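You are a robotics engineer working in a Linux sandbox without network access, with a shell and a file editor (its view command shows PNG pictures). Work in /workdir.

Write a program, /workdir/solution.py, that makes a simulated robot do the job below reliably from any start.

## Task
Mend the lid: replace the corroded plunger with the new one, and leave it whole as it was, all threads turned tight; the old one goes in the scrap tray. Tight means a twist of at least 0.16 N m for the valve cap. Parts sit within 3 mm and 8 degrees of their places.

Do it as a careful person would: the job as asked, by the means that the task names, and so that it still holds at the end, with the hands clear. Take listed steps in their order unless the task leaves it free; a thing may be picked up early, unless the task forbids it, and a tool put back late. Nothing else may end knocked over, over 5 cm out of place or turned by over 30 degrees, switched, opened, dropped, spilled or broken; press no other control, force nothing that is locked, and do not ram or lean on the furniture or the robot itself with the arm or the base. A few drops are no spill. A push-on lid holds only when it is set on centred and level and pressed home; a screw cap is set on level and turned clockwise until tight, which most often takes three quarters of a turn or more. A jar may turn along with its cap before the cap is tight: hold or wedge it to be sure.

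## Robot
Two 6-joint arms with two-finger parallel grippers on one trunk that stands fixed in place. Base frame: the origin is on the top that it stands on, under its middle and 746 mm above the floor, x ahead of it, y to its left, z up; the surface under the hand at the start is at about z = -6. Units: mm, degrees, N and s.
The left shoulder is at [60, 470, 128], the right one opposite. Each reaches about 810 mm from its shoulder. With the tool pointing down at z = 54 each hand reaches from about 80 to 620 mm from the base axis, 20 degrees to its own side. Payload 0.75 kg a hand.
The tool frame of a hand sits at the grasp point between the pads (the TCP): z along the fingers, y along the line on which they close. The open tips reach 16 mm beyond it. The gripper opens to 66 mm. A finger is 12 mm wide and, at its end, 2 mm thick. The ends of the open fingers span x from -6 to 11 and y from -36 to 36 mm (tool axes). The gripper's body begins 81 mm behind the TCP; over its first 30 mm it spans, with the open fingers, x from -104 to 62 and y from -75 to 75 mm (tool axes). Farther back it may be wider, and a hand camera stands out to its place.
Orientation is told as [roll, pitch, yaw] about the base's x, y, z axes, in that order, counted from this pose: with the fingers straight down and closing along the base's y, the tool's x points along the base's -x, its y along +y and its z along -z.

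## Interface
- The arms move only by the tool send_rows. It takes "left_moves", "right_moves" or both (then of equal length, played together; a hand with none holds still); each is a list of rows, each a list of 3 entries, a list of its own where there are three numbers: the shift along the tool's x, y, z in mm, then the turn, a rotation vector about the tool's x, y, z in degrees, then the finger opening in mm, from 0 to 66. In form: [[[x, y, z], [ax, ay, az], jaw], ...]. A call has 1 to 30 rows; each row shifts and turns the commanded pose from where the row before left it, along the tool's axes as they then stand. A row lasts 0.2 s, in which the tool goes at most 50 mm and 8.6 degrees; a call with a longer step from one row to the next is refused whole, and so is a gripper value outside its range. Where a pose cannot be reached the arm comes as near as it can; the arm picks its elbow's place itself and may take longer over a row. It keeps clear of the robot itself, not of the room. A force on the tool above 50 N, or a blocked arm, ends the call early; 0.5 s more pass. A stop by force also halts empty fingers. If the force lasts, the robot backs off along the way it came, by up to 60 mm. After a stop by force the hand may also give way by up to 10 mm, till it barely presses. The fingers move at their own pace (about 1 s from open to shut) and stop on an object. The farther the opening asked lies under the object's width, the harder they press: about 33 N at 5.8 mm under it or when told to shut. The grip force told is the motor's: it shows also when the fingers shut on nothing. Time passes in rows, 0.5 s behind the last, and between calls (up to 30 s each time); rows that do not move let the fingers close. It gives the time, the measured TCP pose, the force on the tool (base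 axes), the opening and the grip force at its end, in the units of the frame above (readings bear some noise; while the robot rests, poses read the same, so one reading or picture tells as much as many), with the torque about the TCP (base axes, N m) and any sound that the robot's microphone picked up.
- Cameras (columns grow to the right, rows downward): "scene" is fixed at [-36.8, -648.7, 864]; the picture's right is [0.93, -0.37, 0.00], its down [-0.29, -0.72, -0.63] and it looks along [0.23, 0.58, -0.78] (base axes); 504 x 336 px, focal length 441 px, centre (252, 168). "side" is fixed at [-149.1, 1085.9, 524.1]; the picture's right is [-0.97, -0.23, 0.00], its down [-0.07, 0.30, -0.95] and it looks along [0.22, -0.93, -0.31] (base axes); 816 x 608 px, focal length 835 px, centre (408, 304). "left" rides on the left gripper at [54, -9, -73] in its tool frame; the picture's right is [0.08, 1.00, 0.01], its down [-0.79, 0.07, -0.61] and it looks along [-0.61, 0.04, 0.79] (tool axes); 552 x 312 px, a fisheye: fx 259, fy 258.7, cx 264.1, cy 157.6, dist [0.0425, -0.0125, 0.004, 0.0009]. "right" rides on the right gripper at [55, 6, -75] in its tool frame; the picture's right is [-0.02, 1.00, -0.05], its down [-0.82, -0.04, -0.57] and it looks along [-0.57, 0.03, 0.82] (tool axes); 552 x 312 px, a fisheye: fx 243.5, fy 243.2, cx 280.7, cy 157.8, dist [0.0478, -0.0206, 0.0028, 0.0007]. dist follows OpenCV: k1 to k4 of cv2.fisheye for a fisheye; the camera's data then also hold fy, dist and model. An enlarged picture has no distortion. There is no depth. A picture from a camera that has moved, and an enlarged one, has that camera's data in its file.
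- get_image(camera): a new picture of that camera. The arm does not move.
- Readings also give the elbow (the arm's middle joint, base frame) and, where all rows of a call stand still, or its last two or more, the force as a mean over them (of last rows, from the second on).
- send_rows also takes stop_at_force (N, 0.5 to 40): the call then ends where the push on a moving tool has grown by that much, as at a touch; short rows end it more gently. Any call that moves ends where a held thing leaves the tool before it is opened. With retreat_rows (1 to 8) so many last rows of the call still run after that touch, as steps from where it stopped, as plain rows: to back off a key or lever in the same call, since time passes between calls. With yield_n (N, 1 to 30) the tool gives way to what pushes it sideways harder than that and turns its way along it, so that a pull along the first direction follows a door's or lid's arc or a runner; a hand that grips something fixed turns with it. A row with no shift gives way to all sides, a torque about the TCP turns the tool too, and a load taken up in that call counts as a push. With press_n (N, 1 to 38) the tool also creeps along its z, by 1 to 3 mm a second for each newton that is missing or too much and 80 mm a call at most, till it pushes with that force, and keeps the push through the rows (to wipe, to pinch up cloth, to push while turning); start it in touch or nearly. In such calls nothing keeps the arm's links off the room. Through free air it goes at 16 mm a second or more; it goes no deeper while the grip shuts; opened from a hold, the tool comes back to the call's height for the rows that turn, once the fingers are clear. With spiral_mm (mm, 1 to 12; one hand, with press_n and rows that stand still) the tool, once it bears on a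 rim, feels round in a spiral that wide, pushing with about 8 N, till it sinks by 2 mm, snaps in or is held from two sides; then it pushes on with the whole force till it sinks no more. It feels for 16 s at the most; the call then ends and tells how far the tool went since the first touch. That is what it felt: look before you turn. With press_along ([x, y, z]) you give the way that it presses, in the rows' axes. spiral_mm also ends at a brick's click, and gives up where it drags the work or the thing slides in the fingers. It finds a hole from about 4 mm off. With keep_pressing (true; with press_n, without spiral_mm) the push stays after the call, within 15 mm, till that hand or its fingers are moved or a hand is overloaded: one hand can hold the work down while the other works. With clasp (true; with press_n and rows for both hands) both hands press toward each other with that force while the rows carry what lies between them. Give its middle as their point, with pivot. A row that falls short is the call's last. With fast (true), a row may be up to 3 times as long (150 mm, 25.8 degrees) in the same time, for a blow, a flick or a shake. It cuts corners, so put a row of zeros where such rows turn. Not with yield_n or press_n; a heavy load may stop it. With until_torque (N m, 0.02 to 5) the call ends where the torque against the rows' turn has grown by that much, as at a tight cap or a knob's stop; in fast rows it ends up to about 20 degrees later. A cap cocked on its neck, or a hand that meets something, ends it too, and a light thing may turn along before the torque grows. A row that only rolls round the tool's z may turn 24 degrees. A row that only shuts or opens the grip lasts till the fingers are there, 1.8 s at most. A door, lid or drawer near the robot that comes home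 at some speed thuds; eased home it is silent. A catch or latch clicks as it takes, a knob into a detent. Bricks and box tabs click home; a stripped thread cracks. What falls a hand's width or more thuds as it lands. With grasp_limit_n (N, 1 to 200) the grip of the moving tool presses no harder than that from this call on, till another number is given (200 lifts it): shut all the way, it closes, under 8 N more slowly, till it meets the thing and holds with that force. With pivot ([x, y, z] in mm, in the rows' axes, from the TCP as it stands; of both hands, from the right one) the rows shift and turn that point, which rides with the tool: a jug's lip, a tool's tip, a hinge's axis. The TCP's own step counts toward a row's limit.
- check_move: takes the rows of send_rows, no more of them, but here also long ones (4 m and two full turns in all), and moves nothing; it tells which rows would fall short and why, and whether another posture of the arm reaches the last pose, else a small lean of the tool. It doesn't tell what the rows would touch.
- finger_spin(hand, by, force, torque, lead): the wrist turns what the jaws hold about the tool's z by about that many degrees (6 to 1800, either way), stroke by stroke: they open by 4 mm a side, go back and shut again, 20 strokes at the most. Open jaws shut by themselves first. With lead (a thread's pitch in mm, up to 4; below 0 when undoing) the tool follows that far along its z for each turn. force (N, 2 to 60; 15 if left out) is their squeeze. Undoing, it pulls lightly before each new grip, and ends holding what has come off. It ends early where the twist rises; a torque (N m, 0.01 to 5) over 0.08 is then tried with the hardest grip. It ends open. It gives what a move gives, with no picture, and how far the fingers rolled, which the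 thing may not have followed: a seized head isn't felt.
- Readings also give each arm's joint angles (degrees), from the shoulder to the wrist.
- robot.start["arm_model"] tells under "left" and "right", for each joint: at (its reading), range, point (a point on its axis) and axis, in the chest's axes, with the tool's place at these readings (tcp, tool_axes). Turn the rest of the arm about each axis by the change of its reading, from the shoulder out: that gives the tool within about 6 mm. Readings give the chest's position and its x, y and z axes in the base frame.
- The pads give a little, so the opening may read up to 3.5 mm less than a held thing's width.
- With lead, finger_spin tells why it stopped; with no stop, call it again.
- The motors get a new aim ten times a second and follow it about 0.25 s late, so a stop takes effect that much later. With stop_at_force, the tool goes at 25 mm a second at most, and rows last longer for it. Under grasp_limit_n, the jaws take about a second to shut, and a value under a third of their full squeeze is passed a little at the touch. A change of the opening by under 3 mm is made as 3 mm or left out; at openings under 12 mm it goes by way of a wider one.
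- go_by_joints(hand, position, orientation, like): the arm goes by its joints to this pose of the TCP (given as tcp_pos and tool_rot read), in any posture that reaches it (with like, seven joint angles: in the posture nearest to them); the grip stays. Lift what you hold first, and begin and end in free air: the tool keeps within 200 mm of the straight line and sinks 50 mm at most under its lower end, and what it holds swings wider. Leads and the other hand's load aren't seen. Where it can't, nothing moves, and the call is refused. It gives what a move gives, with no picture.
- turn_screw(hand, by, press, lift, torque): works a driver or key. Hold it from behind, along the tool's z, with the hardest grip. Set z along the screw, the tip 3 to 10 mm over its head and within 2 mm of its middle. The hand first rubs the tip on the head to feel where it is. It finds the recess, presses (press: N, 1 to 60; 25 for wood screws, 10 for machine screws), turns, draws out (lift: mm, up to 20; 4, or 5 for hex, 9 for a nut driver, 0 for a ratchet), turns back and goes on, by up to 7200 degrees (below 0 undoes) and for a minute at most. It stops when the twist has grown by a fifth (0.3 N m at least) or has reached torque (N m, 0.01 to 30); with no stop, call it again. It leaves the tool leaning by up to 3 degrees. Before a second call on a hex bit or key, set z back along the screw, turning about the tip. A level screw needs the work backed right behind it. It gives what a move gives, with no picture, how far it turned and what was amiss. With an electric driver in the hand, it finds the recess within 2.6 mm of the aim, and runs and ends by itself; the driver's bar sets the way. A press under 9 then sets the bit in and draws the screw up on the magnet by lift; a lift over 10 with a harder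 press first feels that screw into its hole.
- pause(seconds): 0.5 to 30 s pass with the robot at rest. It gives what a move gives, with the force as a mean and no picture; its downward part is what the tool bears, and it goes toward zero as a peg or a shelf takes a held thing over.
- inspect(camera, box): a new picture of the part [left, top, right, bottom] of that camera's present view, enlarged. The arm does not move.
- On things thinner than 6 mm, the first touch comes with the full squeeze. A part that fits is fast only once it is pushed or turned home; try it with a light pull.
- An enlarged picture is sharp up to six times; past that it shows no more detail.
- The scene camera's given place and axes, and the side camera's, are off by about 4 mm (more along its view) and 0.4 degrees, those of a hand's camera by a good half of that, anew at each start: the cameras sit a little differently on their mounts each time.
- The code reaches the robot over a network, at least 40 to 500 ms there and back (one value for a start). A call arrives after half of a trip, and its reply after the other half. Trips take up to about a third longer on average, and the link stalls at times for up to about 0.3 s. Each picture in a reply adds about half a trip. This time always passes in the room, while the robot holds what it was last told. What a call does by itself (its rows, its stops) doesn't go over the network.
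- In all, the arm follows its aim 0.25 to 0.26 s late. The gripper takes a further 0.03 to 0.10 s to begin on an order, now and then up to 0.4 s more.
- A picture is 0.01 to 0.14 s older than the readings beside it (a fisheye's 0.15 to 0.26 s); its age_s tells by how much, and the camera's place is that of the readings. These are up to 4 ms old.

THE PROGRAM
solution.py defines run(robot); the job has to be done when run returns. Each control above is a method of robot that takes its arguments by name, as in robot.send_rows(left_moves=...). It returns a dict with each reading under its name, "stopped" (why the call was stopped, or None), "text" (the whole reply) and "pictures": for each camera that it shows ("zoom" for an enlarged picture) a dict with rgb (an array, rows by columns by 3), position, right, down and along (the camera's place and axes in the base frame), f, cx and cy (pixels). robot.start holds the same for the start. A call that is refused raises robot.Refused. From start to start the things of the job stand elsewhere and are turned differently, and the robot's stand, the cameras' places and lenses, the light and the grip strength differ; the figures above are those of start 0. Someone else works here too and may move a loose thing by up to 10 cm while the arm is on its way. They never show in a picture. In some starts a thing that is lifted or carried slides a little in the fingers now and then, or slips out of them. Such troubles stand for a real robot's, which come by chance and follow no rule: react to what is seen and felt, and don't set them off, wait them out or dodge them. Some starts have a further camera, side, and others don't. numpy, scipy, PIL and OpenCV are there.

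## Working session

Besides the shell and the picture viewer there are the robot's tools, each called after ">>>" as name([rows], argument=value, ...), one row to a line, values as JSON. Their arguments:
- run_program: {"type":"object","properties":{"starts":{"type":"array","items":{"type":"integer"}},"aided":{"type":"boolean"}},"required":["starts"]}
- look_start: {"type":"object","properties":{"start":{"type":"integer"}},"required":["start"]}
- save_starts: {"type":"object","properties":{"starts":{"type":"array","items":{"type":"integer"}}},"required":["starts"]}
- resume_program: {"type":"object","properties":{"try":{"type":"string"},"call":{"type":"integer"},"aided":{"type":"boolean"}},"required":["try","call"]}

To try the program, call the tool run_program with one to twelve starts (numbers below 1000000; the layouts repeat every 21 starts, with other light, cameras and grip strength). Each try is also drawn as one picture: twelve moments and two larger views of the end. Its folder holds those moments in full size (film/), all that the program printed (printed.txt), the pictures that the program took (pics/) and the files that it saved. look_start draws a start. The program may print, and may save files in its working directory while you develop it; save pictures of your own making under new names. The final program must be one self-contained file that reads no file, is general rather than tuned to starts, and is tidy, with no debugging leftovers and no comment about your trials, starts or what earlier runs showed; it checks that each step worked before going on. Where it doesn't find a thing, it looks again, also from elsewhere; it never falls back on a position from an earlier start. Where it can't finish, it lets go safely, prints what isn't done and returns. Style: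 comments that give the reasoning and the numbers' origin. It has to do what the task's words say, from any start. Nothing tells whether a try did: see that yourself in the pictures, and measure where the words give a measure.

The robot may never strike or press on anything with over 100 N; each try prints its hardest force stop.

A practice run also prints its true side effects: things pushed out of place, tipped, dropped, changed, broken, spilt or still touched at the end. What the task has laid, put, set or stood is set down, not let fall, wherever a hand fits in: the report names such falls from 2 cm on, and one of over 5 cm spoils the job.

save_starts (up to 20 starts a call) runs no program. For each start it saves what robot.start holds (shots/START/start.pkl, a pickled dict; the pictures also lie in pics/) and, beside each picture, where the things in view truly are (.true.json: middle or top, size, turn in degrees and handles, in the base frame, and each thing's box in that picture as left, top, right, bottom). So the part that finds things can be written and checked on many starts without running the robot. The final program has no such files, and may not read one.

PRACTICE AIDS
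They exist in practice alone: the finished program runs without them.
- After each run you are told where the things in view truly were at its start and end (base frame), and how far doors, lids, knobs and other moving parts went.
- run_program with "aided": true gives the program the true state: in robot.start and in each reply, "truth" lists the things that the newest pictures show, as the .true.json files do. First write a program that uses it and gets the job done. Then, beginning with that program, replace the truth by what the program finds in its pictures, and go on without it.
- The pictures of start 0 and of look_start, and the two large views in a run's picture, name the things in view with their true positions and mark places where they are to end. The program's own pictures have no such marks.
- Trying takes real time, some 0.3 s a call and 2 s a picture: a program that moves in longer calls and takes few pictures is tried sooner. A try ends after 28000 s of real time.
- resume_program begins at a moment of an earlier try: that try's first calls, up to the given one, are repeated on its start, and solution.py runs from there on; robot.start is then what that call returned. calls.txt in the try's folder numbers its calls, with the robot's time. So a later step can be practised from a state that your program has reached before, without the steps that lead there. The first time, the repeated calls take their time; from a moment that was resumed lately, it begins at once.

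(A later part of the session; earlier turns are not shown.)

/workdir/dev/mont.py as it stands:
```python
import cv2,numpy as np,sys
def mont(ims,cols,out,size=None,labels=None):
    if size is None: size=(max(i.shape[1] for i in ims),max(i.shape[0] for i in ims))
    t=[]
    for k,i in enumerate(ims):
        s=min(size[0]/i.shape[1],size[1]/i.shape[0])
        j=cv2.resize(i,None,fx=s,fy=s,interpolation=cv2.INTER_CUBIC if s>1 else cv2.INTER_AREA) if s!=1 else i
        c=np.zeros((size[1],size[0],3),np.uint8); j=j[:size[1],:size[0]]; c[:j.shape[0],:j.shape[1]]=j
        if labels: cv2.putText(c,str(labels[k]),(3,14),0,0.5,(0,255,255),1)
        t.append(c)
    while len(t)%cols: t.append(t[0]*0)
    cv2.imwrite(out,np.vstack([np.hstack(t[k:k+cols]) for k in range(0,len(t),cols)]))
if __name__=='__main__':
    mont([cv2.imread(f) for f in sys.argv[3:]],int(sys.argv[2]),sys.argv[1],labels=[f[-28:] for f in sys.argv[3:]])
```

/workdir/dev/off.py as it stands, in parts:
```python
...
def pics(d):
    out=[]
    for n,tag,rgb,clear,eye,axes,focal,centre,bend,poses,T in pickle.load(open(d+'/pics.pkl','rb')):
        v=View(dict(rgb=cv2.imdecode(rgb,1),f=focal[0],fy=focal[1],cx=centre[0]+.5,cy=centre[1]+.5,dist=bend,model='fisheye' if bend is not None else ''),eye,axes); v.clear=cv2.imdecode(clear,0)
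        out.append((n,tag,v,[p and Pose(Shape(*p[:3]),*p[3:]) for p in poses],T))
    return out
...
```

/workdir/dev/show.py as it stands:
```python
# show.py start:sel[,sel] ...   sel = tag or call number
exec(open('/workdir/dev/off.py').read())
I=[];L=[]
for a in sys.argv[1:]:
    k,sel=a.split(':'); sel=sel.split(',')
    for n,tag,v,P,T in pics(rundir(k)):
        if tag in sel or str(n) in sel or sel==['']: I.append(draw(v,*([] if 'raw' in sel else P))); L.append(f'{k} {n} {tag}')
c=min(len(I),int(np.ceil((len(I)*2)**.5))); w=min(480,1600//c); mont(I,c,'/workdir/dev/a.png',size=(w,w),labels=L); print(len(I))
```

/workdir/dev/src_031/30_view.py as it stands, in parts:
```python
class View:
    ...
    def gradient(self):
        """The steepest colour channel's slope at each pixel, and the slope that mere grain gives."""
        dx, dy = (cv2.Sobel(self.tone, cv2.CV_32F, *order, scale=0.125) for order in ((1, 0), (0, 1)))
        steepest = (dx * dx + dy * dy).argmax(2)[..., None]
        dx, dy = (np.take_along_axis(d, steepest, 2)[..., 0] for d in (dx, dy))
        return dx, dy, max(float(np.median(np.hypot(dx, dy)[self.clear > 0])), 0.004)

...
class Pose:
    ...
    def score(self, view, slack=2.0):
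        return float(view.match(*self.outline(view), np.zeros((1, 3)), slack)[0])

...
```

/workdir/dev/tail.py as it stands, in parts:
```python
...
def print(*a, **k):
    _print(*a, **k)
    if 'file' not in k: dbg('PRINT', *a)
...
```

View /workdir/dev/a.png

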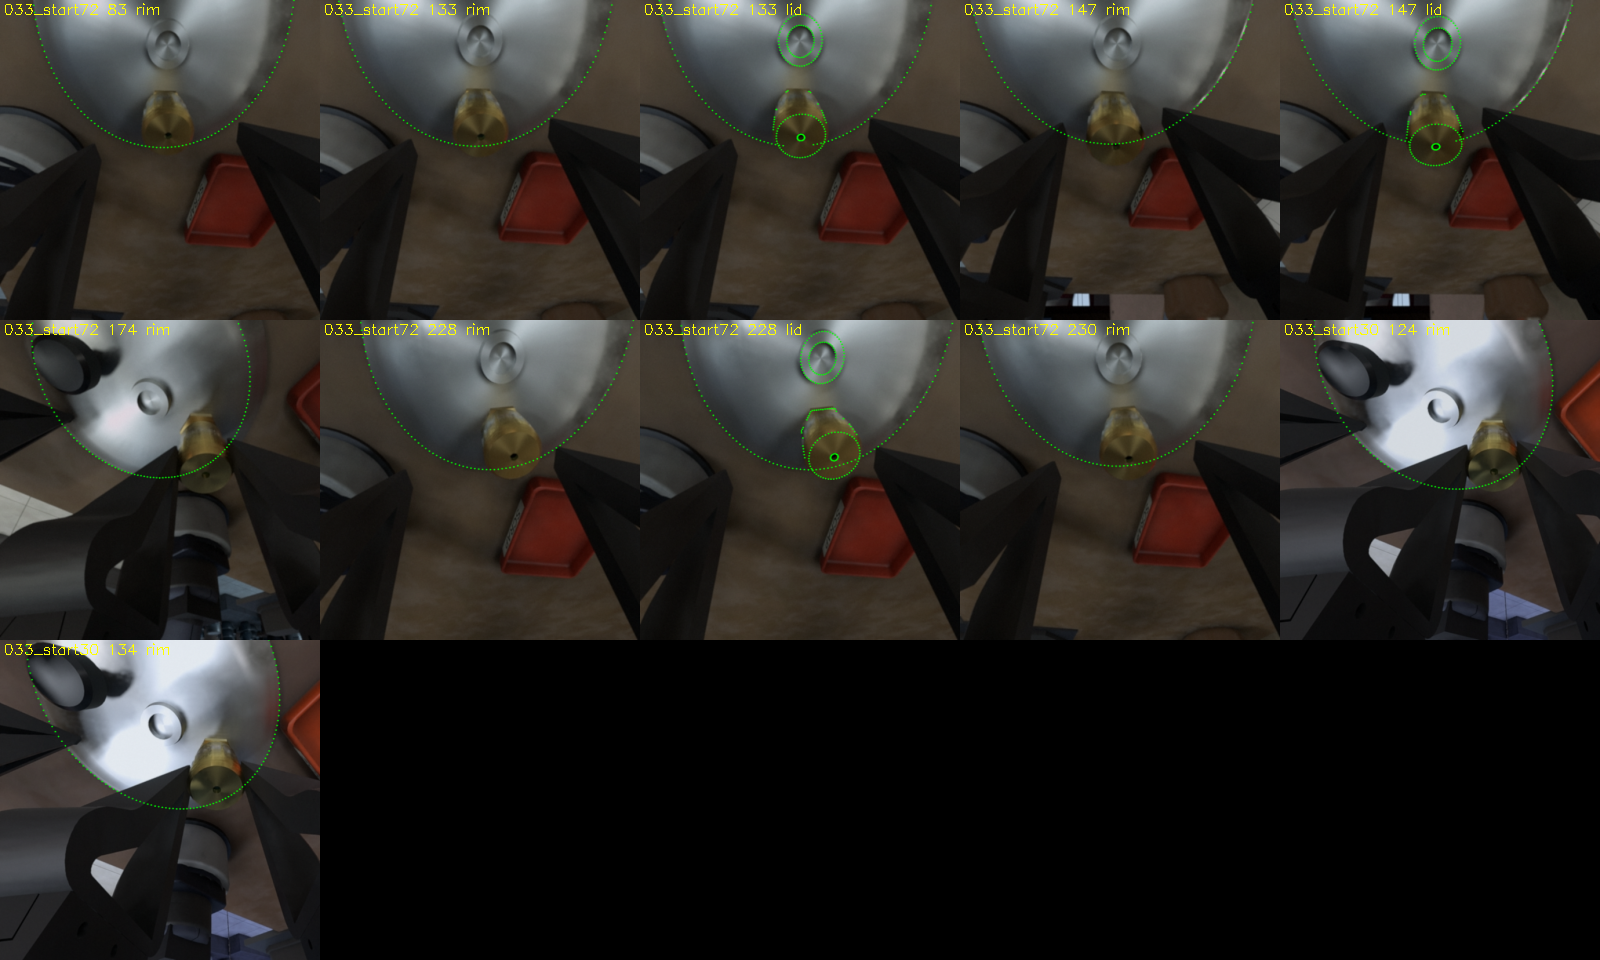

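```bash
cd /workdir && sed -n '14,22p' runs/033_start42/dbg.txt | cut -c1-200; python dev/show.py 033_start42:lid_from
```

```text
55 76s lid_from 0.92 0.88 [160.8 -50.6  -2.6] 0.94 
56 76s eye [-1.6 -3.7  1.3] 0.94 
56 76s trued right [-7.7 16.6 53.5] 65.22 [137.  -79.7 100.5] 
56 76s PRINT Trying again: there is no room for both hands at the lid 
58 90s == valve cap on the valve -> on the table 
58 90s PRINT Trying again: there is no room for both hands at the lid 
60 101s == valve cap on the valve -> on the table 
60 101s PRINT Trying again: there is no room for both hands at the lid 
62 111s == valve cap on the valve -> on the table 
9
```

View /workdir/dev/a.png

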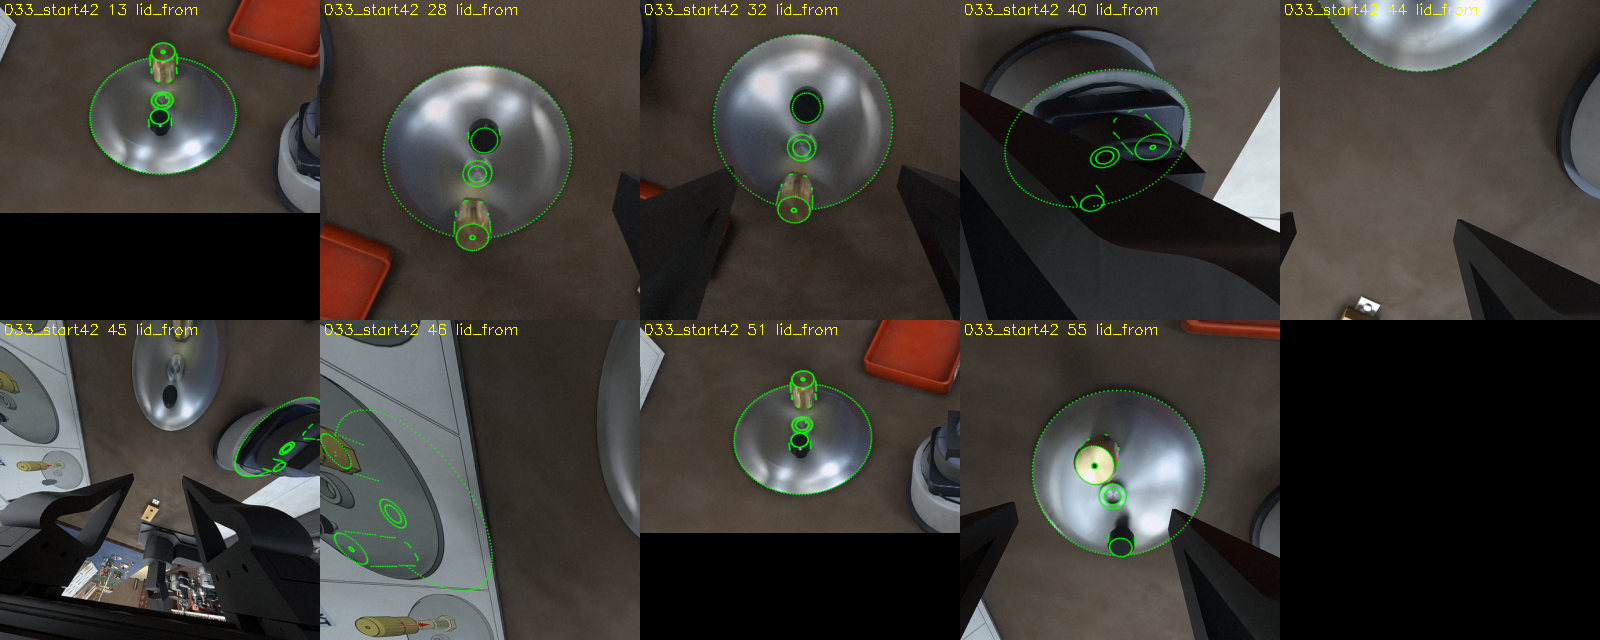

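```bash
cd /workdir && cat runs/0{28,29,30,31,32,33}_*/dbg.txt | awk '$3=="lid_from"{printf "%.2f %s %s\n",$4*$5,$4,$5}' | sort -n | head -40 | tr '\n' '|'; echo; cat runs/0{28,29,30,31,32,33}_*/dbg.txt | awk '$3=="lid_from"' | wc -l; grep -h trued runs/0{30,31,32,33}_*/dbg.txt | sed 's/.*trued//; s/\] .*/]/' | tr '\n' ' '; cat > dev/m2.py <<'E'
exec(open('/workdir/dev/off.py').read())
for d in sorted(glob.glob('/workdir/runs/03[23]_start*')):
    S=[];G=[];B=[]
    for n,tag,v,P,T in pics(d):
        if tag=='rim': S.append(P[0].score(v)); G.append(v.gradient[2]); B.append(np.median(v.rgb[v.clear>0]))
    if S: print(d[-11:],len(S),np.percentile(S,[0,10,50]),np.percentile(G,[10,50,90])*1000,np.median(B))
E
python dev/m2.py
```

```text
0.00 0.26 0.0|0.00 0.32 0.0|0.00 0.38 0.0|0.00 0.77 0.0|0.02 0.16 0.15|0.02 0.27 0.09|0.03 0.18 0.19|0.03 0.27 0.1|0.03 0.35 0.1|0.06 0.35 0.18|0.09 0.34 0.27|0.09 0.44 0.2|0.10 0.4 0.24|0.13 0.51 0.25|0.13 0.99 0.13|0.15 0.73 0.21|0.17 0.74 0.23|0.22 0.96 0.23|0.40 0.59 0.67|0.42 0.8 0.53|0.44 0.67 0.65|0.46 0.6 0.76|0.46 0.83 0.56|0.49 0.86 0.57|0.51 0.73 0.7|0.52 0.77 0.68|0.53 0.81 0.66|0.53 0.88 0.6|0.54 0.74 0.73|0.54 0.76 0.71|0.54 0.77 0.7|0.54 0.79 0.68|0.54 0.81 0.67|0.54 0.83 0.65|0.54 0.86 0.63|0.54 0.87 0.62|0.55 0.77 0.72|0.55 0.82 0.67|0.55 0.84 0.66|0.55 0.84 0.66|
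292
 left [ 2.8  1.1 -2. ]  right [-2.5  1.6 -1.8]  left [-0.1  0.3 -3.5]  right [ 1.7  0.8 -2.1]  left [-4.8 -0.8  0.8]  right [-2.   0.3  0.2]  left [-4.3 -1.9 -0.4]  right [ 2.7  1.5 -3.7]  left [-1.8  0.  -0.9]  right [-3.8  3.  -1.5]  left [ 3.2  3.2 -2.7]  right [-0.1  0.6  1.9]  left [ 2.8  1.1 -1.9]  right [-2.5  1.5 -1.7]  left [-4.3 -1.9 -0.3]  right [ 2.7  1.5 -3.8]  left [ 3.3  3.4 -3.2]  right [-0.   0.7  1.7]  left [2.2 3.3 0.7]  right [-0.8  2.1 -1.8]  left [-6.9  0.6 -0. ]  right [ 0.4 -1.6  2.7]  left [-1.2 -1.2  2.7]  right [ 2.4  0.6 -2.8]  left [-2.8 -2.1  3. ]  right [ 1.8  1.5 -2.6]  left [-2.   0.2 -1.4]  right [-3.8  3.5 -1.4]  left [ 2.2 -0.2  0.6]  right [1.4 0.7 0.4]  left [-3.3 -0.2 -0.1]  right [ 2.5 -0.   0.4]  left [ 2.2  1.2 -0.6]  right [ 2.5 -0.4 -1.9]  left [ 3.5  3.6 -2.7]  right [-0.   0.8  1.7]  left [-1.6 -0.6  2.6]  right [ 1.7  1.1 -1.9]  left [1.7 1.5 3. ]  right [ 5.6 -0.9 -1.3]  left [-1.5  0.2 -1.4]  right [ 3.5  0.1 -4. ]  left [ 1.2 -1.5  7.4]  right [3.3 1.  2.1]  left [ 0.2  0.2 -3.5]  right [ 1.6  0.5 -2.3]  left [ 1.1  0.4 -2.4]  right [0.1 0.4 3.3]  left [-1.7 -1.6 -0.7]  right [2.6 2.4 1.6]  left [-5.  -1.   0.2]  right [-2.3  0.4  0.9]  left [1.6 1.4 2.7]  right [ 5.6 -1.  -1.3]  left [-1.4  0.2 -1.3]  right [ 3.5  0.  -4.2]  left [ 1.2 -1.4  7.8]  right [3.3 1.  2.2]  left [-4.2 -1.8  0.3]  right [ 2.9  1.5 -4.3]  left [ 2.9  0.8 -1.4]  right [-7.7 16.6 53.5]  left [ 2.3 -0.2  0.8]  right [1.5 0.4 0.4]  left [1.3 1.4 2.7]  right [ 5.6 -1.  -1.2]  left [-1.4  0.6 -1.4]  right [ 3.1 -0.  -4.5]  left [ 1.6 -1.4  8.2]  right [3.2 1.3 2.5]  left [-1.7  0.2 -1.6]  right [ 3.2  0.  -4.2] 032_start22 33 [0.74 0.76 0.9 ] [ 9.06 11.03 11.88] 72.0
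032_start23 28 [0.75 0.77 0.86] [10.49 11.78 13.91] 65.0
032_start24 31 [0.74 0.75 0.88] [ 8.24  9.97 11.03] 77.0
032_start25 32 [0.58 0.61 0.89] [ 9.59 12.16 13.22] 80.0
032_start26 30 [0.73 0.78 0.9 ] [ 8.25  9.93 10.6 ] 69.5
032_start29 21 [0.59 0.6  0.7 ] [10.09 10.94 11.51] 70.0
032_start33 29 [0.61 0.67 0.85] [ 9.8  11.81 12.68] 64.0
032_start34 25 [0.53 0.54 0.88] [ 5.26  8.33 10.99] 87.0
032_start35 23 [0.7  0.74 0.86] [ 5.98 14.28 16.16] 82.0
032_start36 21 [0.74 0.76 0.9 ] [ 7.05  8.77 10.12] 74.0
032_start37 34 [0.71 0.73 0.85] [ 8.71 10.6  11.56] 57.0
033_start29 24 [0.49 0.62 0.81] [ 8.53 10.76 11.12] 75.0
033_start30 36 [0.71 0.75 0.83] [ 9.56 10.81 11.97] 69.5
033_start33 28 [0.7  0.72 0.84] [ 9.4  11.73 12.49] 65.5
033_start38 33 [0.67 0.69 0.72] [ 7.3   9.03 11.26] 78.0
033_start43 35 [0.73 0.75 0.89] [ 6.84  8.4  10.76] 80.0
033_start50 24 [0.59 0.59 0.84] [10.8 12.5 13.4] 64.5
033_start51 25 [0.62 0.65 0.7 ] [10.14 14.28 15.38] 77.0
033_start54 29 [0.68 0.7  0.85] [6.97 8.61 9.74] 100.0
033_start72 16 [0.36 0.36 0.59] [10.79 11.32 12.1 ] 60.5
```

```bash
cd /workdir && ls && ls src dev && wc -l src/*.py && cat dev/build.sh && cat src/00*.py src/10_geom.py src/20_arm.py
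```

```text
dev
pics
runs
shots
solution.py
src
start0
dev:
a.png
an1.py
an2.py
b.png
base.py
build.sh
calls.py
e1.py
e10.py
e11.py
e12.py
e13.py
e14.py
e15.py
e2.py
e3.py
e4.py
e5.py
e6.py
e7.py
e8.py
e9.py
ed.py
fit0.py
g1.py
g2.py
g3.py
h1.py
h2.py
h3.py
h4.py
h5.py
j2.py
j3.py
joints.py
k1.py
k10.py
k2.py
k3.py
k4.py
k5.py
k6.py
k7.py
k8.py
k9.py
lst.py
m1.py
m2.py
m3.py
m4.py
m5.py
m6.py
m7.py
m8.py
m9.py
maps.py
meas.py
mont.py
moved.py
off.py
show.py
spy.py
src_026
src_028
src_031
sum.py
tail.py
w1.py

src:
10_geom.py
20_arm.py
30_view.py
35_shapes.py
40_hand.py
45_find.py
50_bench.py
60_job.py
   87 src/10_geom.py
  214 src/20_arm.py
  221 src/30_view.py
   62 src/35_shapes.py
  142 src/40_hand.py
  163 src/45_find.py
  236 src/50_bench.py
  563 src/60_job.py
 1688 total
#!/bin/bash
cd /workdir
if [ "$1" = final ]; then cat src/*.py | grep -v '^ *dbg(' > solution.py; else cat src/*.py $1 dev/tail.py > solution.py; fi
python -c "import ast;ast.parse(open('/workdir/solution.py').read())"; wc -l solution.py
"""Mend the cooker lid: cap off, corroded plunger into the scrap tray, new plunger in, cap on and tight.

The fixed cameras only tell roughly where things are. Each grip and each fit is aimed with the hand's own
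camera, by fitting the outline of the part to the edges in its picture. Units: mm, degrees, N and N m.
"""
from contextlib import suppress
from functools import cached_property
from itertools import product

import cv2
import numpy as np
from scipy.optimize import least_squares
from scipy.spatial.transform import Rotation

UP = np.array([0.0, 0.0, 1.0])
FLAT = np.array([1.0, 1.0, 0.0])
TOOL_DOWN = np.diag([-1.0, 1.0, -1.0])   # the tool's axes at roll = pitch = yaw = 0
OPEN = 66.0                              # widest opening of the fingers
TIP = 16.0                               # the fingertips reach this far beyond the TCP
MIDDLE = np.array([165.0, 0.0, -6.0])    # the table between the arms: its middle at the height that is given,
HALF = (235.0, 440.0)                    # and its half size as far as the hands reach


class Trouble(Exception):
    """A step did not work."""


class LidMoved(Trouble):
    """The lid has to be found again."""


def turn(vector):
    """Rotation matrix of a rotation vector in degrees."""
    return cv2.Rodrigues(np.radians(np.asarray(vector, float)))[0]


def turn_of(matrix):
    """Rotation vector in degrees of a rotation matrix."""
    return Rotation.from_matrix(matrix).as_rotvec(degrees=True)


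def norm(v):
    return np.linalg.norm(v, axis=-1)


def unit(v):
    return v / (norm(v)[..., None] + 1e-12)


def wrap(angle):
    return (angle + 180.0) % 360.0 - 180.0


def bearing(v):
    return float(np.degrees(np.arctan2(v[1], v[0])))


def heading(angle):
    a = np.radians(angle)
    return np.stack([np.cos(a), np.sin(a), 0.0 * a], -1)


def best(pairs):
    """The pair (score, thing) with the highest score."""
    return max(pairs, key=lambda pair: pair[0], default=(0.0, None))


def tool_axes(yaw, lean, bank=0.0):
    """lean swings the fingers forward, the camera's side down; only bank tilts the line on which they close."""
    return turn(yaw * UP) @ turn([bank, -lean, 0.0]) @ TOOL_DOWN


def lean_for(axis):
    """The lean at which this direction, given in the tool's axes, points up."""
    return bearing([-axis[2], -axis[0]])


def lattice(*spans):
    """The points of a box about zero, given as (half size, step) for x, y and z."""
    ticks = [np.arange(-round(half / step), round(half / step) + 1) * float(step) for half, step in spans]
    return np.stack(np.meshgrid(*ticks, indexing="ij"), -1).squeeze()


def grid(*spans):
    return lattice(*spans).reshape(-1, 3)


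class Arm:
    """One arm: its kinematics, and moves that allow for its soft, sticky joints."""

    JOINTS = [0, 1, 3, 4, 5, 6]          # the third of the seven listed joints is fixed
    # Measured: each joint trails its command by this many degrees before it slides ...
    BAND = np.array([0.35, 0.6, 0.35, 0.12, 0.15, 0.12])
    # ... and beyond that acts as a spring of this many N m per radian.
    SPRING = np.array([48.0, 134.0, 190.0, 48.0, 40.0, 30.0])
    WRIST, REACH = 200.0, 600.0          # from the TCP to the wrist, and from there to the shoulder (606 if straight)
    STILL = (np.zeros(3), np.zeros(3))

    def __init__(self, robot, hand):
        self.robot, self.hand, self.other = robot, hand, None
        self.sign = 1.0 if hand == "right" else -1.0   # the left arm counts its first and last joint the other way
        model = robot.start["arm_model"][hand]
        chest = np.array(robot.start["chest position"])
        self.q_model = np.array(model["at"])[self.JOINTS]
        self.points = np.array(model["point"])[self.JOINTS] + chest
        self.axes = unit(np.array(model["axis"])[self.JOINTS])
        self.limits = np.array(model["range"])[self.JOINTS]
        self.tcp_model = np.array(model["tcp"]) + chest
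        self.rot_model = Rotation.from_matrix(np.array(model["tool_axes"]).T).as_matrix()
        self.shoulder = self.points[1]
        self.bias = np.zeros(6)          # sag of each joint under its command, learnt on the way
        self.lead = np.zeros(6)          # how far each joint's command is put ahead for its friction
        self.skew = np.zeros(3)          # true minus read angle about the three wrist axes
        self.pushing = 0.0               # the force by which the command is wound downwards
        self.note(robot.start)
        self.aim = (self.pos, self.rot_read)
        self.yaw, self.lean, self.bank = self.attitude()   # as last asked for
        self.jaw = OPEN

    def forward(self, q):
        """TCP, tool axes and Jacobian (mm and degrees per degree) at the joint angles q."""
        rot, shift, axes, points = np.eye(3), np.zeros(3), [], []
        for axis, point, angle in zip(self.axes, self.points, q - self.q_model):
            axes.append(rot @ axis)
            points.append(rot @ point + shift)
            step = turn(axis * angle)
            shift = shift + rot @ (point - step @ point)
            rot = rot @ step
        pos, axes = rot @ self.tcp_model + shift, np.array(axes)
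        jacobian = np.vstack([np.radians(np.cross(axes, pos - np.array(points)).T), axes.T])
        return pos, rot @ self.rot_model, jacobian

    def inverse(self, pos, rot, q):
        q = np.array(q, float)
        for _ in range(30):
            at, axes, jacobian = self.forward(q)
            miss = np.r_[pos - at, turn_of(rot @ axes.T)]
            if abs(miss).max() < 2e-3:
                break
            step = np.linalg.solve(jacobian.T @ jacobian + 1e-4 * np.eye(6), jacobian.T @ miss)
            q += step * min(1.0, 20.0 / abs(step).max())
        return q

    def correction(self, q):
        """Rotation from the tool's axes as read to the true ones."""
        return turn(self.forward(q)[2][3:, 3:] @ self.skew)

    def note(self, reply):
        hand = self.hand
        self.pos = np.array(reply[hand + "_tcp_pos"], float)
        self.rot_read = Rotation.from_euler("xyz", reply[hand + "_tool_rot"], degrees=True).as_matrix() @ TOOL_DOWN
        self.q = self.inverse(self.pos, self.rot_read, np.array(reply[hand + "_joint angles"])[self.JOINTS])
        self.width = reply[hand + "_gripper_width"]
        self.force = np.array(reply[hand + "_contact_force"])
        self.twist = reply[hand + "_moment"][2]

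    @property
    def rot(self):
        return self.correction(self.q) @ self.rot_read

    def attitude(self):
        """Yaw, lean and bank as they truly are."""
        rot = self.rot
        tilt = unit(np.cross(rot[:, 2], UP)) * bearing([-rot[2, 2], norm(rot[:2, 2])])
        yaw = bearing(turn(-tilt) @ rot[:, 1]) - 90.0
        return yaw, -tilt @ heading(yaw + 90.0), tilt @ heading(yaw)

    def azimuth(self, pos):
        return bearing(pos - self.shoulder)

    def roll(self, pos, yaw):
        """How far the wrist is turned from its middle, clockwise as seen from above."""
        return wrap(self.azimuth(pos) - yaw)

    def posture(self, pos, axes, q):
        """Joint angles near q that truly give this pose, or None if it is out of reach."""
        for _ in range(2):
            q = self.inverse(pos, self.correction(q).T @ axes, q)
        fine = norm(self.forward(q)[0] - pos) < 0.5 and (self.limits[:, 0] < q).all() and (q < self.limits[:, 1]).all()
        return q if fine else None

    def reaches(self, pos, yaw=None, lean=0.0, bank=0.0):
        """Whether the pose is in easy reach: elbow and wrist not stretched straight, and the roll off its stops."""
        yaw = self.azimuth(pos) if yaw is None else yaw
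        axes = tool_axes(yaw, lean, bank)
        wrist = pos - self.WRIST * axes[:, 2]
        if not 180 < norm(wrist - self.shoulder) < self.REACH or abs(self.roll(pos, yaw)) > 155:
            return False
        if wrist[1] * self.sign > 0 and wrist[0] < 50:   # the trunk would be in the forearm's way
            return False
        q = self.posture(pos, axes, np.array([self.sign * self.azimuth(wrist), 20, 90, 0, 70, self.sign * self.roll(pos, yaw)]))
        return q is not None and abs(q[3]) < 100 and 25 < q[4] < 120 and abs(q[5]) < 165

    def play(self, rows):
        """Send rows and keep track of the commanded pose."""
        for first in range(0, len(rows), 30):
            part = rows[first:first + 30]
            moves = [[list(map(float, s)), list(map(float, t)), float(self.jaw)] for s, t in part]
            reply = self.robot.send_rows(**{self.hand + "_moves": moves})
            self.note(reply)
            self.other.note(reply)
            if reply["stopped"] or "now the measured one" in reply["text"] or "out of reach" in reply["text"]:
                for arm in (self, self.other):   # both arms then go on from where they are
                    arm.aim = (arm.pos, arm.rot_read)
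                raise Trouble(reply["stopped"] or f"the {self.hand} arm fell short")
            for shift, twist in part:
                self.aim = (self.aim[0] + self.aim[1] @ shift, self.aim[1] @ turn(twist))

    def command(self, joints):
        """Lead the commanded pose through these joint angles, and rest till a picture would be sharp."""
        rows, (pos, rot) = [], self.aim
        for q in joints:
            to, axes, _ = self.forward(q)
            twist = turn_of(rot.T @ axes)
            count = int(max(norm(to - pos) / 49.0, norm(twist) / 8.5)) + 1   # a row's limits
            rows += [((rot @ turn(twist * i / count)).T @ (to - pos) / count, twist / count) for i in range(count)]
            pos, rot = to, axes
        self.play(rows + [self.STILL])

    def glide(self, pos, yaw=None, lean=None, bank=None, step=30.0, detour=None):
        """Go straight to pos, step mm a row, to within about 3 mm. Each joint's command leads by its friction
        band, so that the tool keeps to the line."""
        pos, begin, (yaw_now, *tilt_now) = np.array(pos, float), self.q, self.attitude()
        yaw, lean, bank = (old if new is None else new for old, new in zip((self.yaw, self.lean, self.bank), (yaw, lean, bank)))
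        roll_now, roll, tilting = self.roll(self.pos, yaw_now), self.roll(pos, yaw), np.subtract((lean, bank), tilt_now)
        count = int(max(norm(pos - self.pos) / step, abs(roll - roll_now) / 7.0, norm(tilting) / 4.0)) + 1
        path, q = [], self.q
        for t in np.arange(1, count + 1) / count:
            point = self.pos + t * (pos - self.pos)
            point = detour(point) if detour else point
            axes = tool_axes(self.azimuth(point) - roll_now - t * (roll - roll_now), *(tilt_now + t * tilting))
            then = self.posture(point, axes, q)
            if then is None:
                raise Trouble(f"the {self.hand} arm does not reach {point.round()}")
            self.lead = 0.9 * self.BAND * np.where(abs(then - q) * count > 0.04, np.sign(then - q), 0.0)
            path.append(then + self.bias + self.lead)
            q = then
        self.yaw, self.lean, self.bank, self.pushing = yaw, lean, bank, 0.0
        self.command(path)
        slid = (self.q - begin) * np.sign(self.lead) > 0.5
        self.bias = np.where(slid, np.clip(self.bias + 0.7 * (q - self.q), -3.0, 3.0), self.bias)

    def shift(self, by):
        self.command([self.inverse(self.aim[0] + by, self.aim[1], self.q)])

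    def nudge(self, pos, drop):
        """Sink by about drop, and steer towards the plumb line through pos.

        The robot follows small turns only in jumps of half a degree, so this is a pure shift. And the elbow
        must not turn back through its friction band: it bends as the tool sinks, and two to three times as
        fast as the tool comes in towards the shoulder."""
        out = heading(self.azimuth(pos))
        across = self.forward(self.q)[2][:3, 0]   # mm per degree of the first joint
        reach, swing = np.clip(0.7 * (pos - self.pos) @ out, -drop / 2, drop / 3), (pos - self.pos) @ unit(across)
        lead = 0.9 * self.BAND[0] * np.sign(swing) if abs(swing) > 0.4 else self.lead[0]
        self.shift(reach * out - (drop + 1.5 * min(reach, 0.0)) * UP
                   + swing * unit(across) * (swing * lead > 0) + 0.85 * (lead - self.lead[0]) * across)
        self.lead[0] = lead

    def settle(self, pos, yaw=None, lean=None, within=0.8):
        """Come down onto pos from 12 mm above it, which leaves room to steer out what a glide is off."""
        for _ in range(3):
            self.glide(pos + 12.0 * UP + heading(self.azimuth(pos)), yaw, lean, step=10.0)
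            for _ in range(10):
                if self.pos[2] > pos[2] + 1.0:
                    self.nudge(pos, np.clip(self.pos[2] - pos[2], 1.5, 3.5))
            dbg('settle', self.pos - pos, quiet=norm((self.pos - pos) * FLAT) < within and abs(self.pos - pos)[2] < 2)
            if norm((self.pos - pos) * FLAT) < within:
                break
            within += 0.2

    def lower(self, pos):
        """Sink to pos. Returns True if something holds the tool up: 6 mm of command, which in free air
        bring it down by 2 mm at least, hardly move it then, or the force grows by more than friction explains."""
        heights, forces = [np.inf, np.inf, self.pos[2]], []
        while self.pos[2] > pos[2]:
            forces.append(self.force[2])
            self.nudge((pos + self.pos) / 2 if heights[-2] - heights[-1] > 0.5 else self.pos, 2.0)
            heights.append(self.pos[2])
            if heights[-4] - heights[-1] < 1.0 or self.force[2] > np.median(forces) + 10.0:
                self.shift(5.0 * UP)
                return True
        return False

    def spin(self, angle, step=23.0):
        """Roll the wrist clockwise, step degrees a row."""
        count = int(abs(angle) / step) + 1
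        self.play([(np.zeros(3), UP * angle / count)] * count)
        self.yaw = self.attitude()[0]

    def fingers(self, opening):
        self.jaw = opening
        self.play([self.STILL] * 3)

    def push(self, force):
        """Bear straight down with this force: wind each joint's spring by the torque that it needs."""
        torque = np.degrees(self.forward(self.q)[2][2]) / 1000.0 * (self.pushing - force)
        now, self.pushing = self.inverse(*self.aim, self.q), force
        self.command([now + share * np.degrees(torque / self.SPRING) for share in (0.25, 0.5, 0.75, 1.0)])

cat: 'src/00*.py': No such file or directory
```

```bash
cd /workdir && cat src/50_bench.py
```

```text
class Bench:
    """What is known of the things on the table, and how to learn more."""

    def __init__(self, robot):
        self.hands = [Hand(robot, "left"), Hand(robot, "right")]
        self.hands[0].other, self.hands[1].other = self.hands[::-1]
        self.hand = None                 # the one at work; the other is parked or holds the lid
        self.cameras = [FixedCamera(robot, name) for name in ("scene", "side") if name in robot.start["pictures"]]
        self.table, self.lid, self.tray = Table(), None, None
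        # A plunger's head, 14 above its foot and 13 high, rests on the seat, and the cap goes over that head.
        self.cap = Part("valve cap", CAP, BRASS, SEAT_TOP + 13, NUT_TOP + 0.5, VALVE)
        self.old = Part("corroded plunger", PLUNGER, VERDIGRIS, SEAT_TOP, SEAT_TOP - 14, VALVE)
        self.new = Part("new plunger", PLUNGER, BRASS, SEAT_TOP, SEAT_TOP - 14, LOST)
        self.parts = [self.cap, self.old, self.new]

    def valve(self, height=SEAT_TOP):
        return self.lid.at([VALVE_X, 0, height])

    def on_valve(self, part):
        return Pose(part.shape, self.valve(part.home + part.rise), self.lid.rot, self.lid.scale)

    def lid_shape(self):
        """The lid with the outermost part that is on its valve."""
        for part in self.parts:
            if part.place == VALVE:
                return LID + part.top.moved(VALVE_X, part.home + part.rise)
        return LID + SEAT_MOUTH

    def hand_for(self, *points):
        """The hand that reaches the first point, and if it can be the others too; of two such, the nearer one."""
        return min(self.hands, key=lambda hand: ([not hand.serves(p) for p in points], norm(points[0] - hand.shoulder)))

    def use(self, hand):
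        self.hand = hand
        hand.other.park()
        if not hand.trued:
            self.true_up(hand)
        return hand

    def lookouts(self):
        """Cameras to search with, one after the other: the fixed ones, then each hand's from several places."""
        for hand in sorted(self.hands, key=lambda hand: -abs(hand.pos[1])):
            hand.park()
        yield from self.cameras
        for hand in self.hands:
            for side, yaw in ((290, 0), (140, 0), (0, 0), (0, 180), (140, 180), (290, 180)):
                hand.travel([190.0 if yaw else 140.0, -side * hand.sign, 210.0], yaw)
                yield hand
            hand.park()

    def lid_from(self, camera, view):
        """The lid, if this camera's whole view shows it and an enlarged picture bears that out."""
        for rim in rims(view, self.lid.scale if self.lid else 1.0):
            close = camera.look(rim.pos + 15 * UP, 110)
            rim = best(rim.nudged(farther * (rim.pos - close.eye)).search(close, grid((10, 1), (10, 1), (0, 1)), 2.0)
                       for farther in np.linspace(-0.06, 0.06, 7))[1]
            rim = rim.fit(close, [100, 100, 100, 2, 2, 0], (12, 9, 6, 4, 3))
            lid = turned_to_fit(close, rim.as_(self.lid_shape())).fit(close, [20, 20, 20, 2, 2, 5])
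            dbg('lid_from', lid.as_(RIM).score(close), fittings(lid).score(close), lid.pos, lid.scale, pic=(close, lid))
            if lid.as_(RIM).score(close) * fittings(lid).score(close) > 0.2 and lid.rot[2, 2] > 0.98:
                return lid
        return None

    def find_lid(self):
        for camera in self.lookouts():
            view = camera.look()
            self.table.see(view, MIDDLE[2])
            lid = self.lid_from(camera, view)
            if lid:   # size and distance look alike, but it has to lie on the table
                lid = lid.slid(view.eye, (MIDDLE[2] - view.eye[2]) / (lid.pos[2] - view.eye[2]))
                self.lid = Pose(LID, lid.pos, turn(bearing(lid.rot[:, 0]) * UP), (self.lid or lid).scale)
                return
        raise Trouble("no camera shows the lid")

    def view_lid(self, hand, back=90.0, height=230.0):
        """Look at the whole lid from this far back along the arm; it need not be just where it was thought to be."""
        for attempt in range(2):
            if attempt:
                self.find_lid()
                for other in self.hands:
                    other.park()
            yaw = hand.azimuth(self.lid.pos)
            pos = self.lid.pos * FLAT - back * heading(yaw) + height * UP
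            pos[0] = np.clip(pos[0], 140.0, 250.0)   # between the trunk and the leaflet
            hand.travel(hand.drawn_in(pos + 15 * UP) - 15 * UP, yaw)
            whole = hand.snap()
            lid = self.lid_from(hand, hand.view_of(whole))
            if lid:
                self.lid = lid
                return whole
        raise Trouble(f"the {hand.hand} hand's camera does not show the lid")

    def true_up(self, hand):
        """Measure the wrist's skew and the lid's size: from two places, the lid has to look level and unmoved."""
        shots = []
        for back, height in ((90.0, 230.0), (20.0, 115.0)):
            whole = self.view_lid(hand, back, height)
            shots.append((hand.q, hand.pos, hand.rot_read, whole,
                          self.lid.carried(-hand.pos @ hand.rot - hand.eye, hand.rot.T)))
        hand.find_eye()
        doubt = 0.004 if hand.other.trued else 0.03   # in the size known so far

        def lids(guess):
            hand.skew = guess[:3]
            return [seen.slid(0.0, guess[3]).nudged(hand.eye).carried(pos, hand.correction(q) @ read)
                    for q, pos, read, _, seen in shots]

        def misfit(guess):   # each term over its scatter: 0.3 degrees of tilt, 0.5 mm, 3 degrees of roll
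            far, near = lids(guess)
            return np.r_[far.rot[:2, 2] / 0.005, near.rot[:2, 2] / 0.005, (far.pos - near.pos) / 0.5,
                         guess[2] / 3.0, (guess[3] - 1.0) / doubt]

        self.lid = lids(least_squares(misfit, np.r_[hand.skew, 1.0]).x)[1]
        hand.level, hand.trued = self.lid.pos[2], True
        self.table.see(hand.view_of(shots[0][3]), hand.level)
        dbg('trued', hand.hand, hand.skew, self.lid.scale * 150, self.lid.pos, truth=True)

    def watch_rim(self, tilt=0.3):
        """The lid's rim as the working hand's camera shows it from near the valve: (view, pose)."""
        view = self.hand.look(self.lid.at([VALVE_X / 2, 0, 20]), 100)
        level, found = turn(bearing(self.lid.rot[:, 0]) * UP), []
        for z in self.hand.level + np.array([0, 6, -6, 12, -12]):   # the height that it reads changes with its posture
            if best(found)[0] < 0.7:
                rim = Pose(RIM, self.lid.pos * FLAT + z * UP, level, self.lid.scale)
                rim = rim.search(view, grid((36, 2), (36, 2), (0, 1)), 2.0)[1]
                rim = rim.fit(view, [3, 3, 3, tilt, tilt, 0], (8, 6, 4, 3, 2))
                found.append((rim.score(view), rim))
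        score, rim = best(found)
        dbg('rim', score, rim.pos, np.degrees(rim.rot[:2, 2]), pic=(view, rim), quiet=True)
        if score < 0.4:
            raise LidMoved("the lid is not where it was")
        return view, rim

    def fit_lid(self, view, rim, part):
        """Find how the lid is turned on this rim, and how high the part stands on it. Returns how well that fits."""
        lid, found = turned_to_fit(view, rim.as_(self.lid_shape())), []
        for part.rise in np.arange(-0.7, 8.0, 0.7) if part.place == VALVE else [0.0]:
            pose = lid.as_(self.lid_shape()).fit(view, [3, 3, 3, 0.3, 0.3, 3], (5, 3, 2, 2))
            found.append((fittings(pose).score(view) * pose.score(view), (pose, part.rise)))
        lid, part.rise = best(found)[1]
        score = fittings(lid).score(view)
        self.lid = lid if score > 0.3 else rim
        dbg('lid', rim.score(view), score, 'valve', lid.at([VALVE_X, 0, SEAT_TOP]), 'yaw %.1f' % bearing(lid.rot[:, 0]), 'rise %.1f' % part.rise, pic=(view, lid), truth=True)
        return score

    def watch_lid(self):
        if self.fit_lid(*self.watch_rim(), self.cap) < 0.3:
            raise LidMoved("the valve does not look as it should")

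    def find_tray(self):
        for camera in self.lookouts():
            self.tray = tray_in(camera.look(), MIDDLE[2], self.lid.as_(self.lid_shape()))
            dbg('tray', self.tray)
            if self.tray is not None:
                return
        raise Trouble("no camera shows the scrap tray")

    def may_be(self, part, pose):
        """Whether a sighting can be the part: on the table or in the tray, and not something else that is known."""
        point = pose.middle()
        others = [other.pose.middle() for other in self.parts if other is not part and other.place in (TABLE, TRAY)]
        if sum(norm((point - other) * FLAT) < 20 for other in 2 * others + part.vain) >= 2:   # one look may have erred
            return False
        if norm((point - self.lid.pos) * FLAT) < 65 * self.lid.scale:
            return False
        return point[0] < 280 or self.table.to_bare[self.table.at(point)] < 15   # not a drawing on the leaflet

    def find(self, part):
        """Search the whole table. The part is a few pixels wide, so each view is gone through in enlarged tiles."""
        tiles, doubtful = MIDDLE + grid((130, 130), (300, 150), (0, 1)), []
        for camera in self.lookouts():
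            whole = camera.look()
            self.table.see(whole, MIDDLE[2])
            cells = MIDDLE + grid((HALF[0] - 25, 20), (HALF[1] - 60, 20), (0, 1))
            cells, found = cells[whole.tones(cells)[1]], []
            for _ in range(8):
                if len(cells) > 10:
                    view = camera.look(max(tiles, key=lambda tile: (norm(cells - tile) < 150).sum()), 150)
                    cells = cells[~np.all([view.tones(cells + way)[1] for way in 25 * heading(np.arange(0, 360, 90))], 0)]
                    found += [pair for pair in sight(view, part, self.lid.scale, MIDDLE, HALF) if self.may_be(part, pair[1])]
                    if best(found)[0] > 0.55:
                        break
            closer = []
            for score, pose in sorted(found, key=lambda pair: -pair[0])[:3]:
                if score > 0.25 and best(closer)[0] < 0.5:
                    view = camera.look(pose.middle(), 50)
                    closer += sight(view, part, self.lid.scale, pose.middle() * FLAT + MIDDLE * UP, (40, 40))
                    dbg('find', part.name, round(score, 2), pose.pos, [round(c[0], 2) for c in closer], pic=(view, best(closer)[1]))
            doubtful += [pair for pair in closer if self.may_be(part, pair[1])]
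            if best(doubtful)[0] > 0.42:
                break
        score, part.pose = best(doubtful)
        if score < 0.3:
            part.vain = []
            raise Trouble(f"no camera shows the {part.name}")
        part.place = TABLE

    def spot(self, part, floor=0.0):
        """Measure the part's pose on the table with the working hand's camera, from close by."""
        hand, point = self.hand, part.pose.middle()
        view = hand.look(point, 50)
        levels = hand.level + floor + np.array([0, -8, 8] if abs(hand.lean) > 10 else [0])   # leaning, it misreads its height
        score, pose = best(pair for z in levels for pair in sight(view, part, self.lid.scale, point * FLAT + z * UP, (50, 50)))
        dbg('spot', part.name, round(score, 2), pose and pose.middle(), pose and pose.rot[:, 2], 'level %.1f' % hand.level, pic=(view, pose), truth=True)
        if score > 0.12 and pose.rot[2, 2] < 0.7:
            pose = either_way(view, pose)
            score = max(score, likeness(view, pose, part))
            dbg('fine', round(score, 2), pose.middle(), pose.rot[:, 2], pose.score(view, 3), pic=(view, pose))
        if score < 0.33:
            part.place = LOST
            part.vain.append(point)
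            raise Trouble(f"the {part.name} is not where it was")
        part.pose = pose

    def crowding(self, part, pos, *attitude):
        """How cramped a hand is that comes in this pose for the part, or (None) to hold the lid: 0 where it has room."""
        balls = hand_balls(part.opening if part else 0.0)
        points, radii = pos + balls[:, :3] @ tool_axes(*attitude).T, balls[:, 3]
        heights, cells, scale = points[:, 2] - radii - self.lid.pos[2], self.table.at(points), self.lid.scale
        low = np.maximum(self.table.to_thing[cells] - self.table.to_bare[cells] - radii, heights - 25)   # as the tray
        if part:
            known = [(self.lid.pos, 75 * scale, 12), (self.lid.pos, 50 * scale, 62)]
        else:   # only the vent weight, which sits loose, has to be kept clear of
            known = [(self.lid.at([-VALVE_X, 0, 0]), 20 * scale, 52)]
            low[norm((points - self.lid.pos) * FLAT) < 90 * scale] = np.inf
        known += [(other.pose.middle(), other.height / 2 + 5, other.height + 3)
                  for other in self.parts if other is not part and other.place == TABLE]
        for middle, radius, top in known:
            low = np.minimum(low, np.maximum(norm((points - middle) * FLAT) - radius - radii, heights - top))
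        # The trunk, measured in pictures: a foot in three steps, then a pole that leans back.
        axis = np.outer(np.maximum(points[:, 2] - 125, 0), [-0.42, 0, 0])
        trunk = norm((points - axis) * FLAT) - np.interp(heights, [55, 60, 75, 80, 125, 135], [55, 42, 42, 33, 33, 20])
        tall = np.minimum(trunk, self.table.to_tall[cells]) - radii
        return 2.0 * max(0.0, 5.0 - low.min()) + np.interp(tall.min(), [-50, 3, 15, 25], [550, 26, 3, 0])
```

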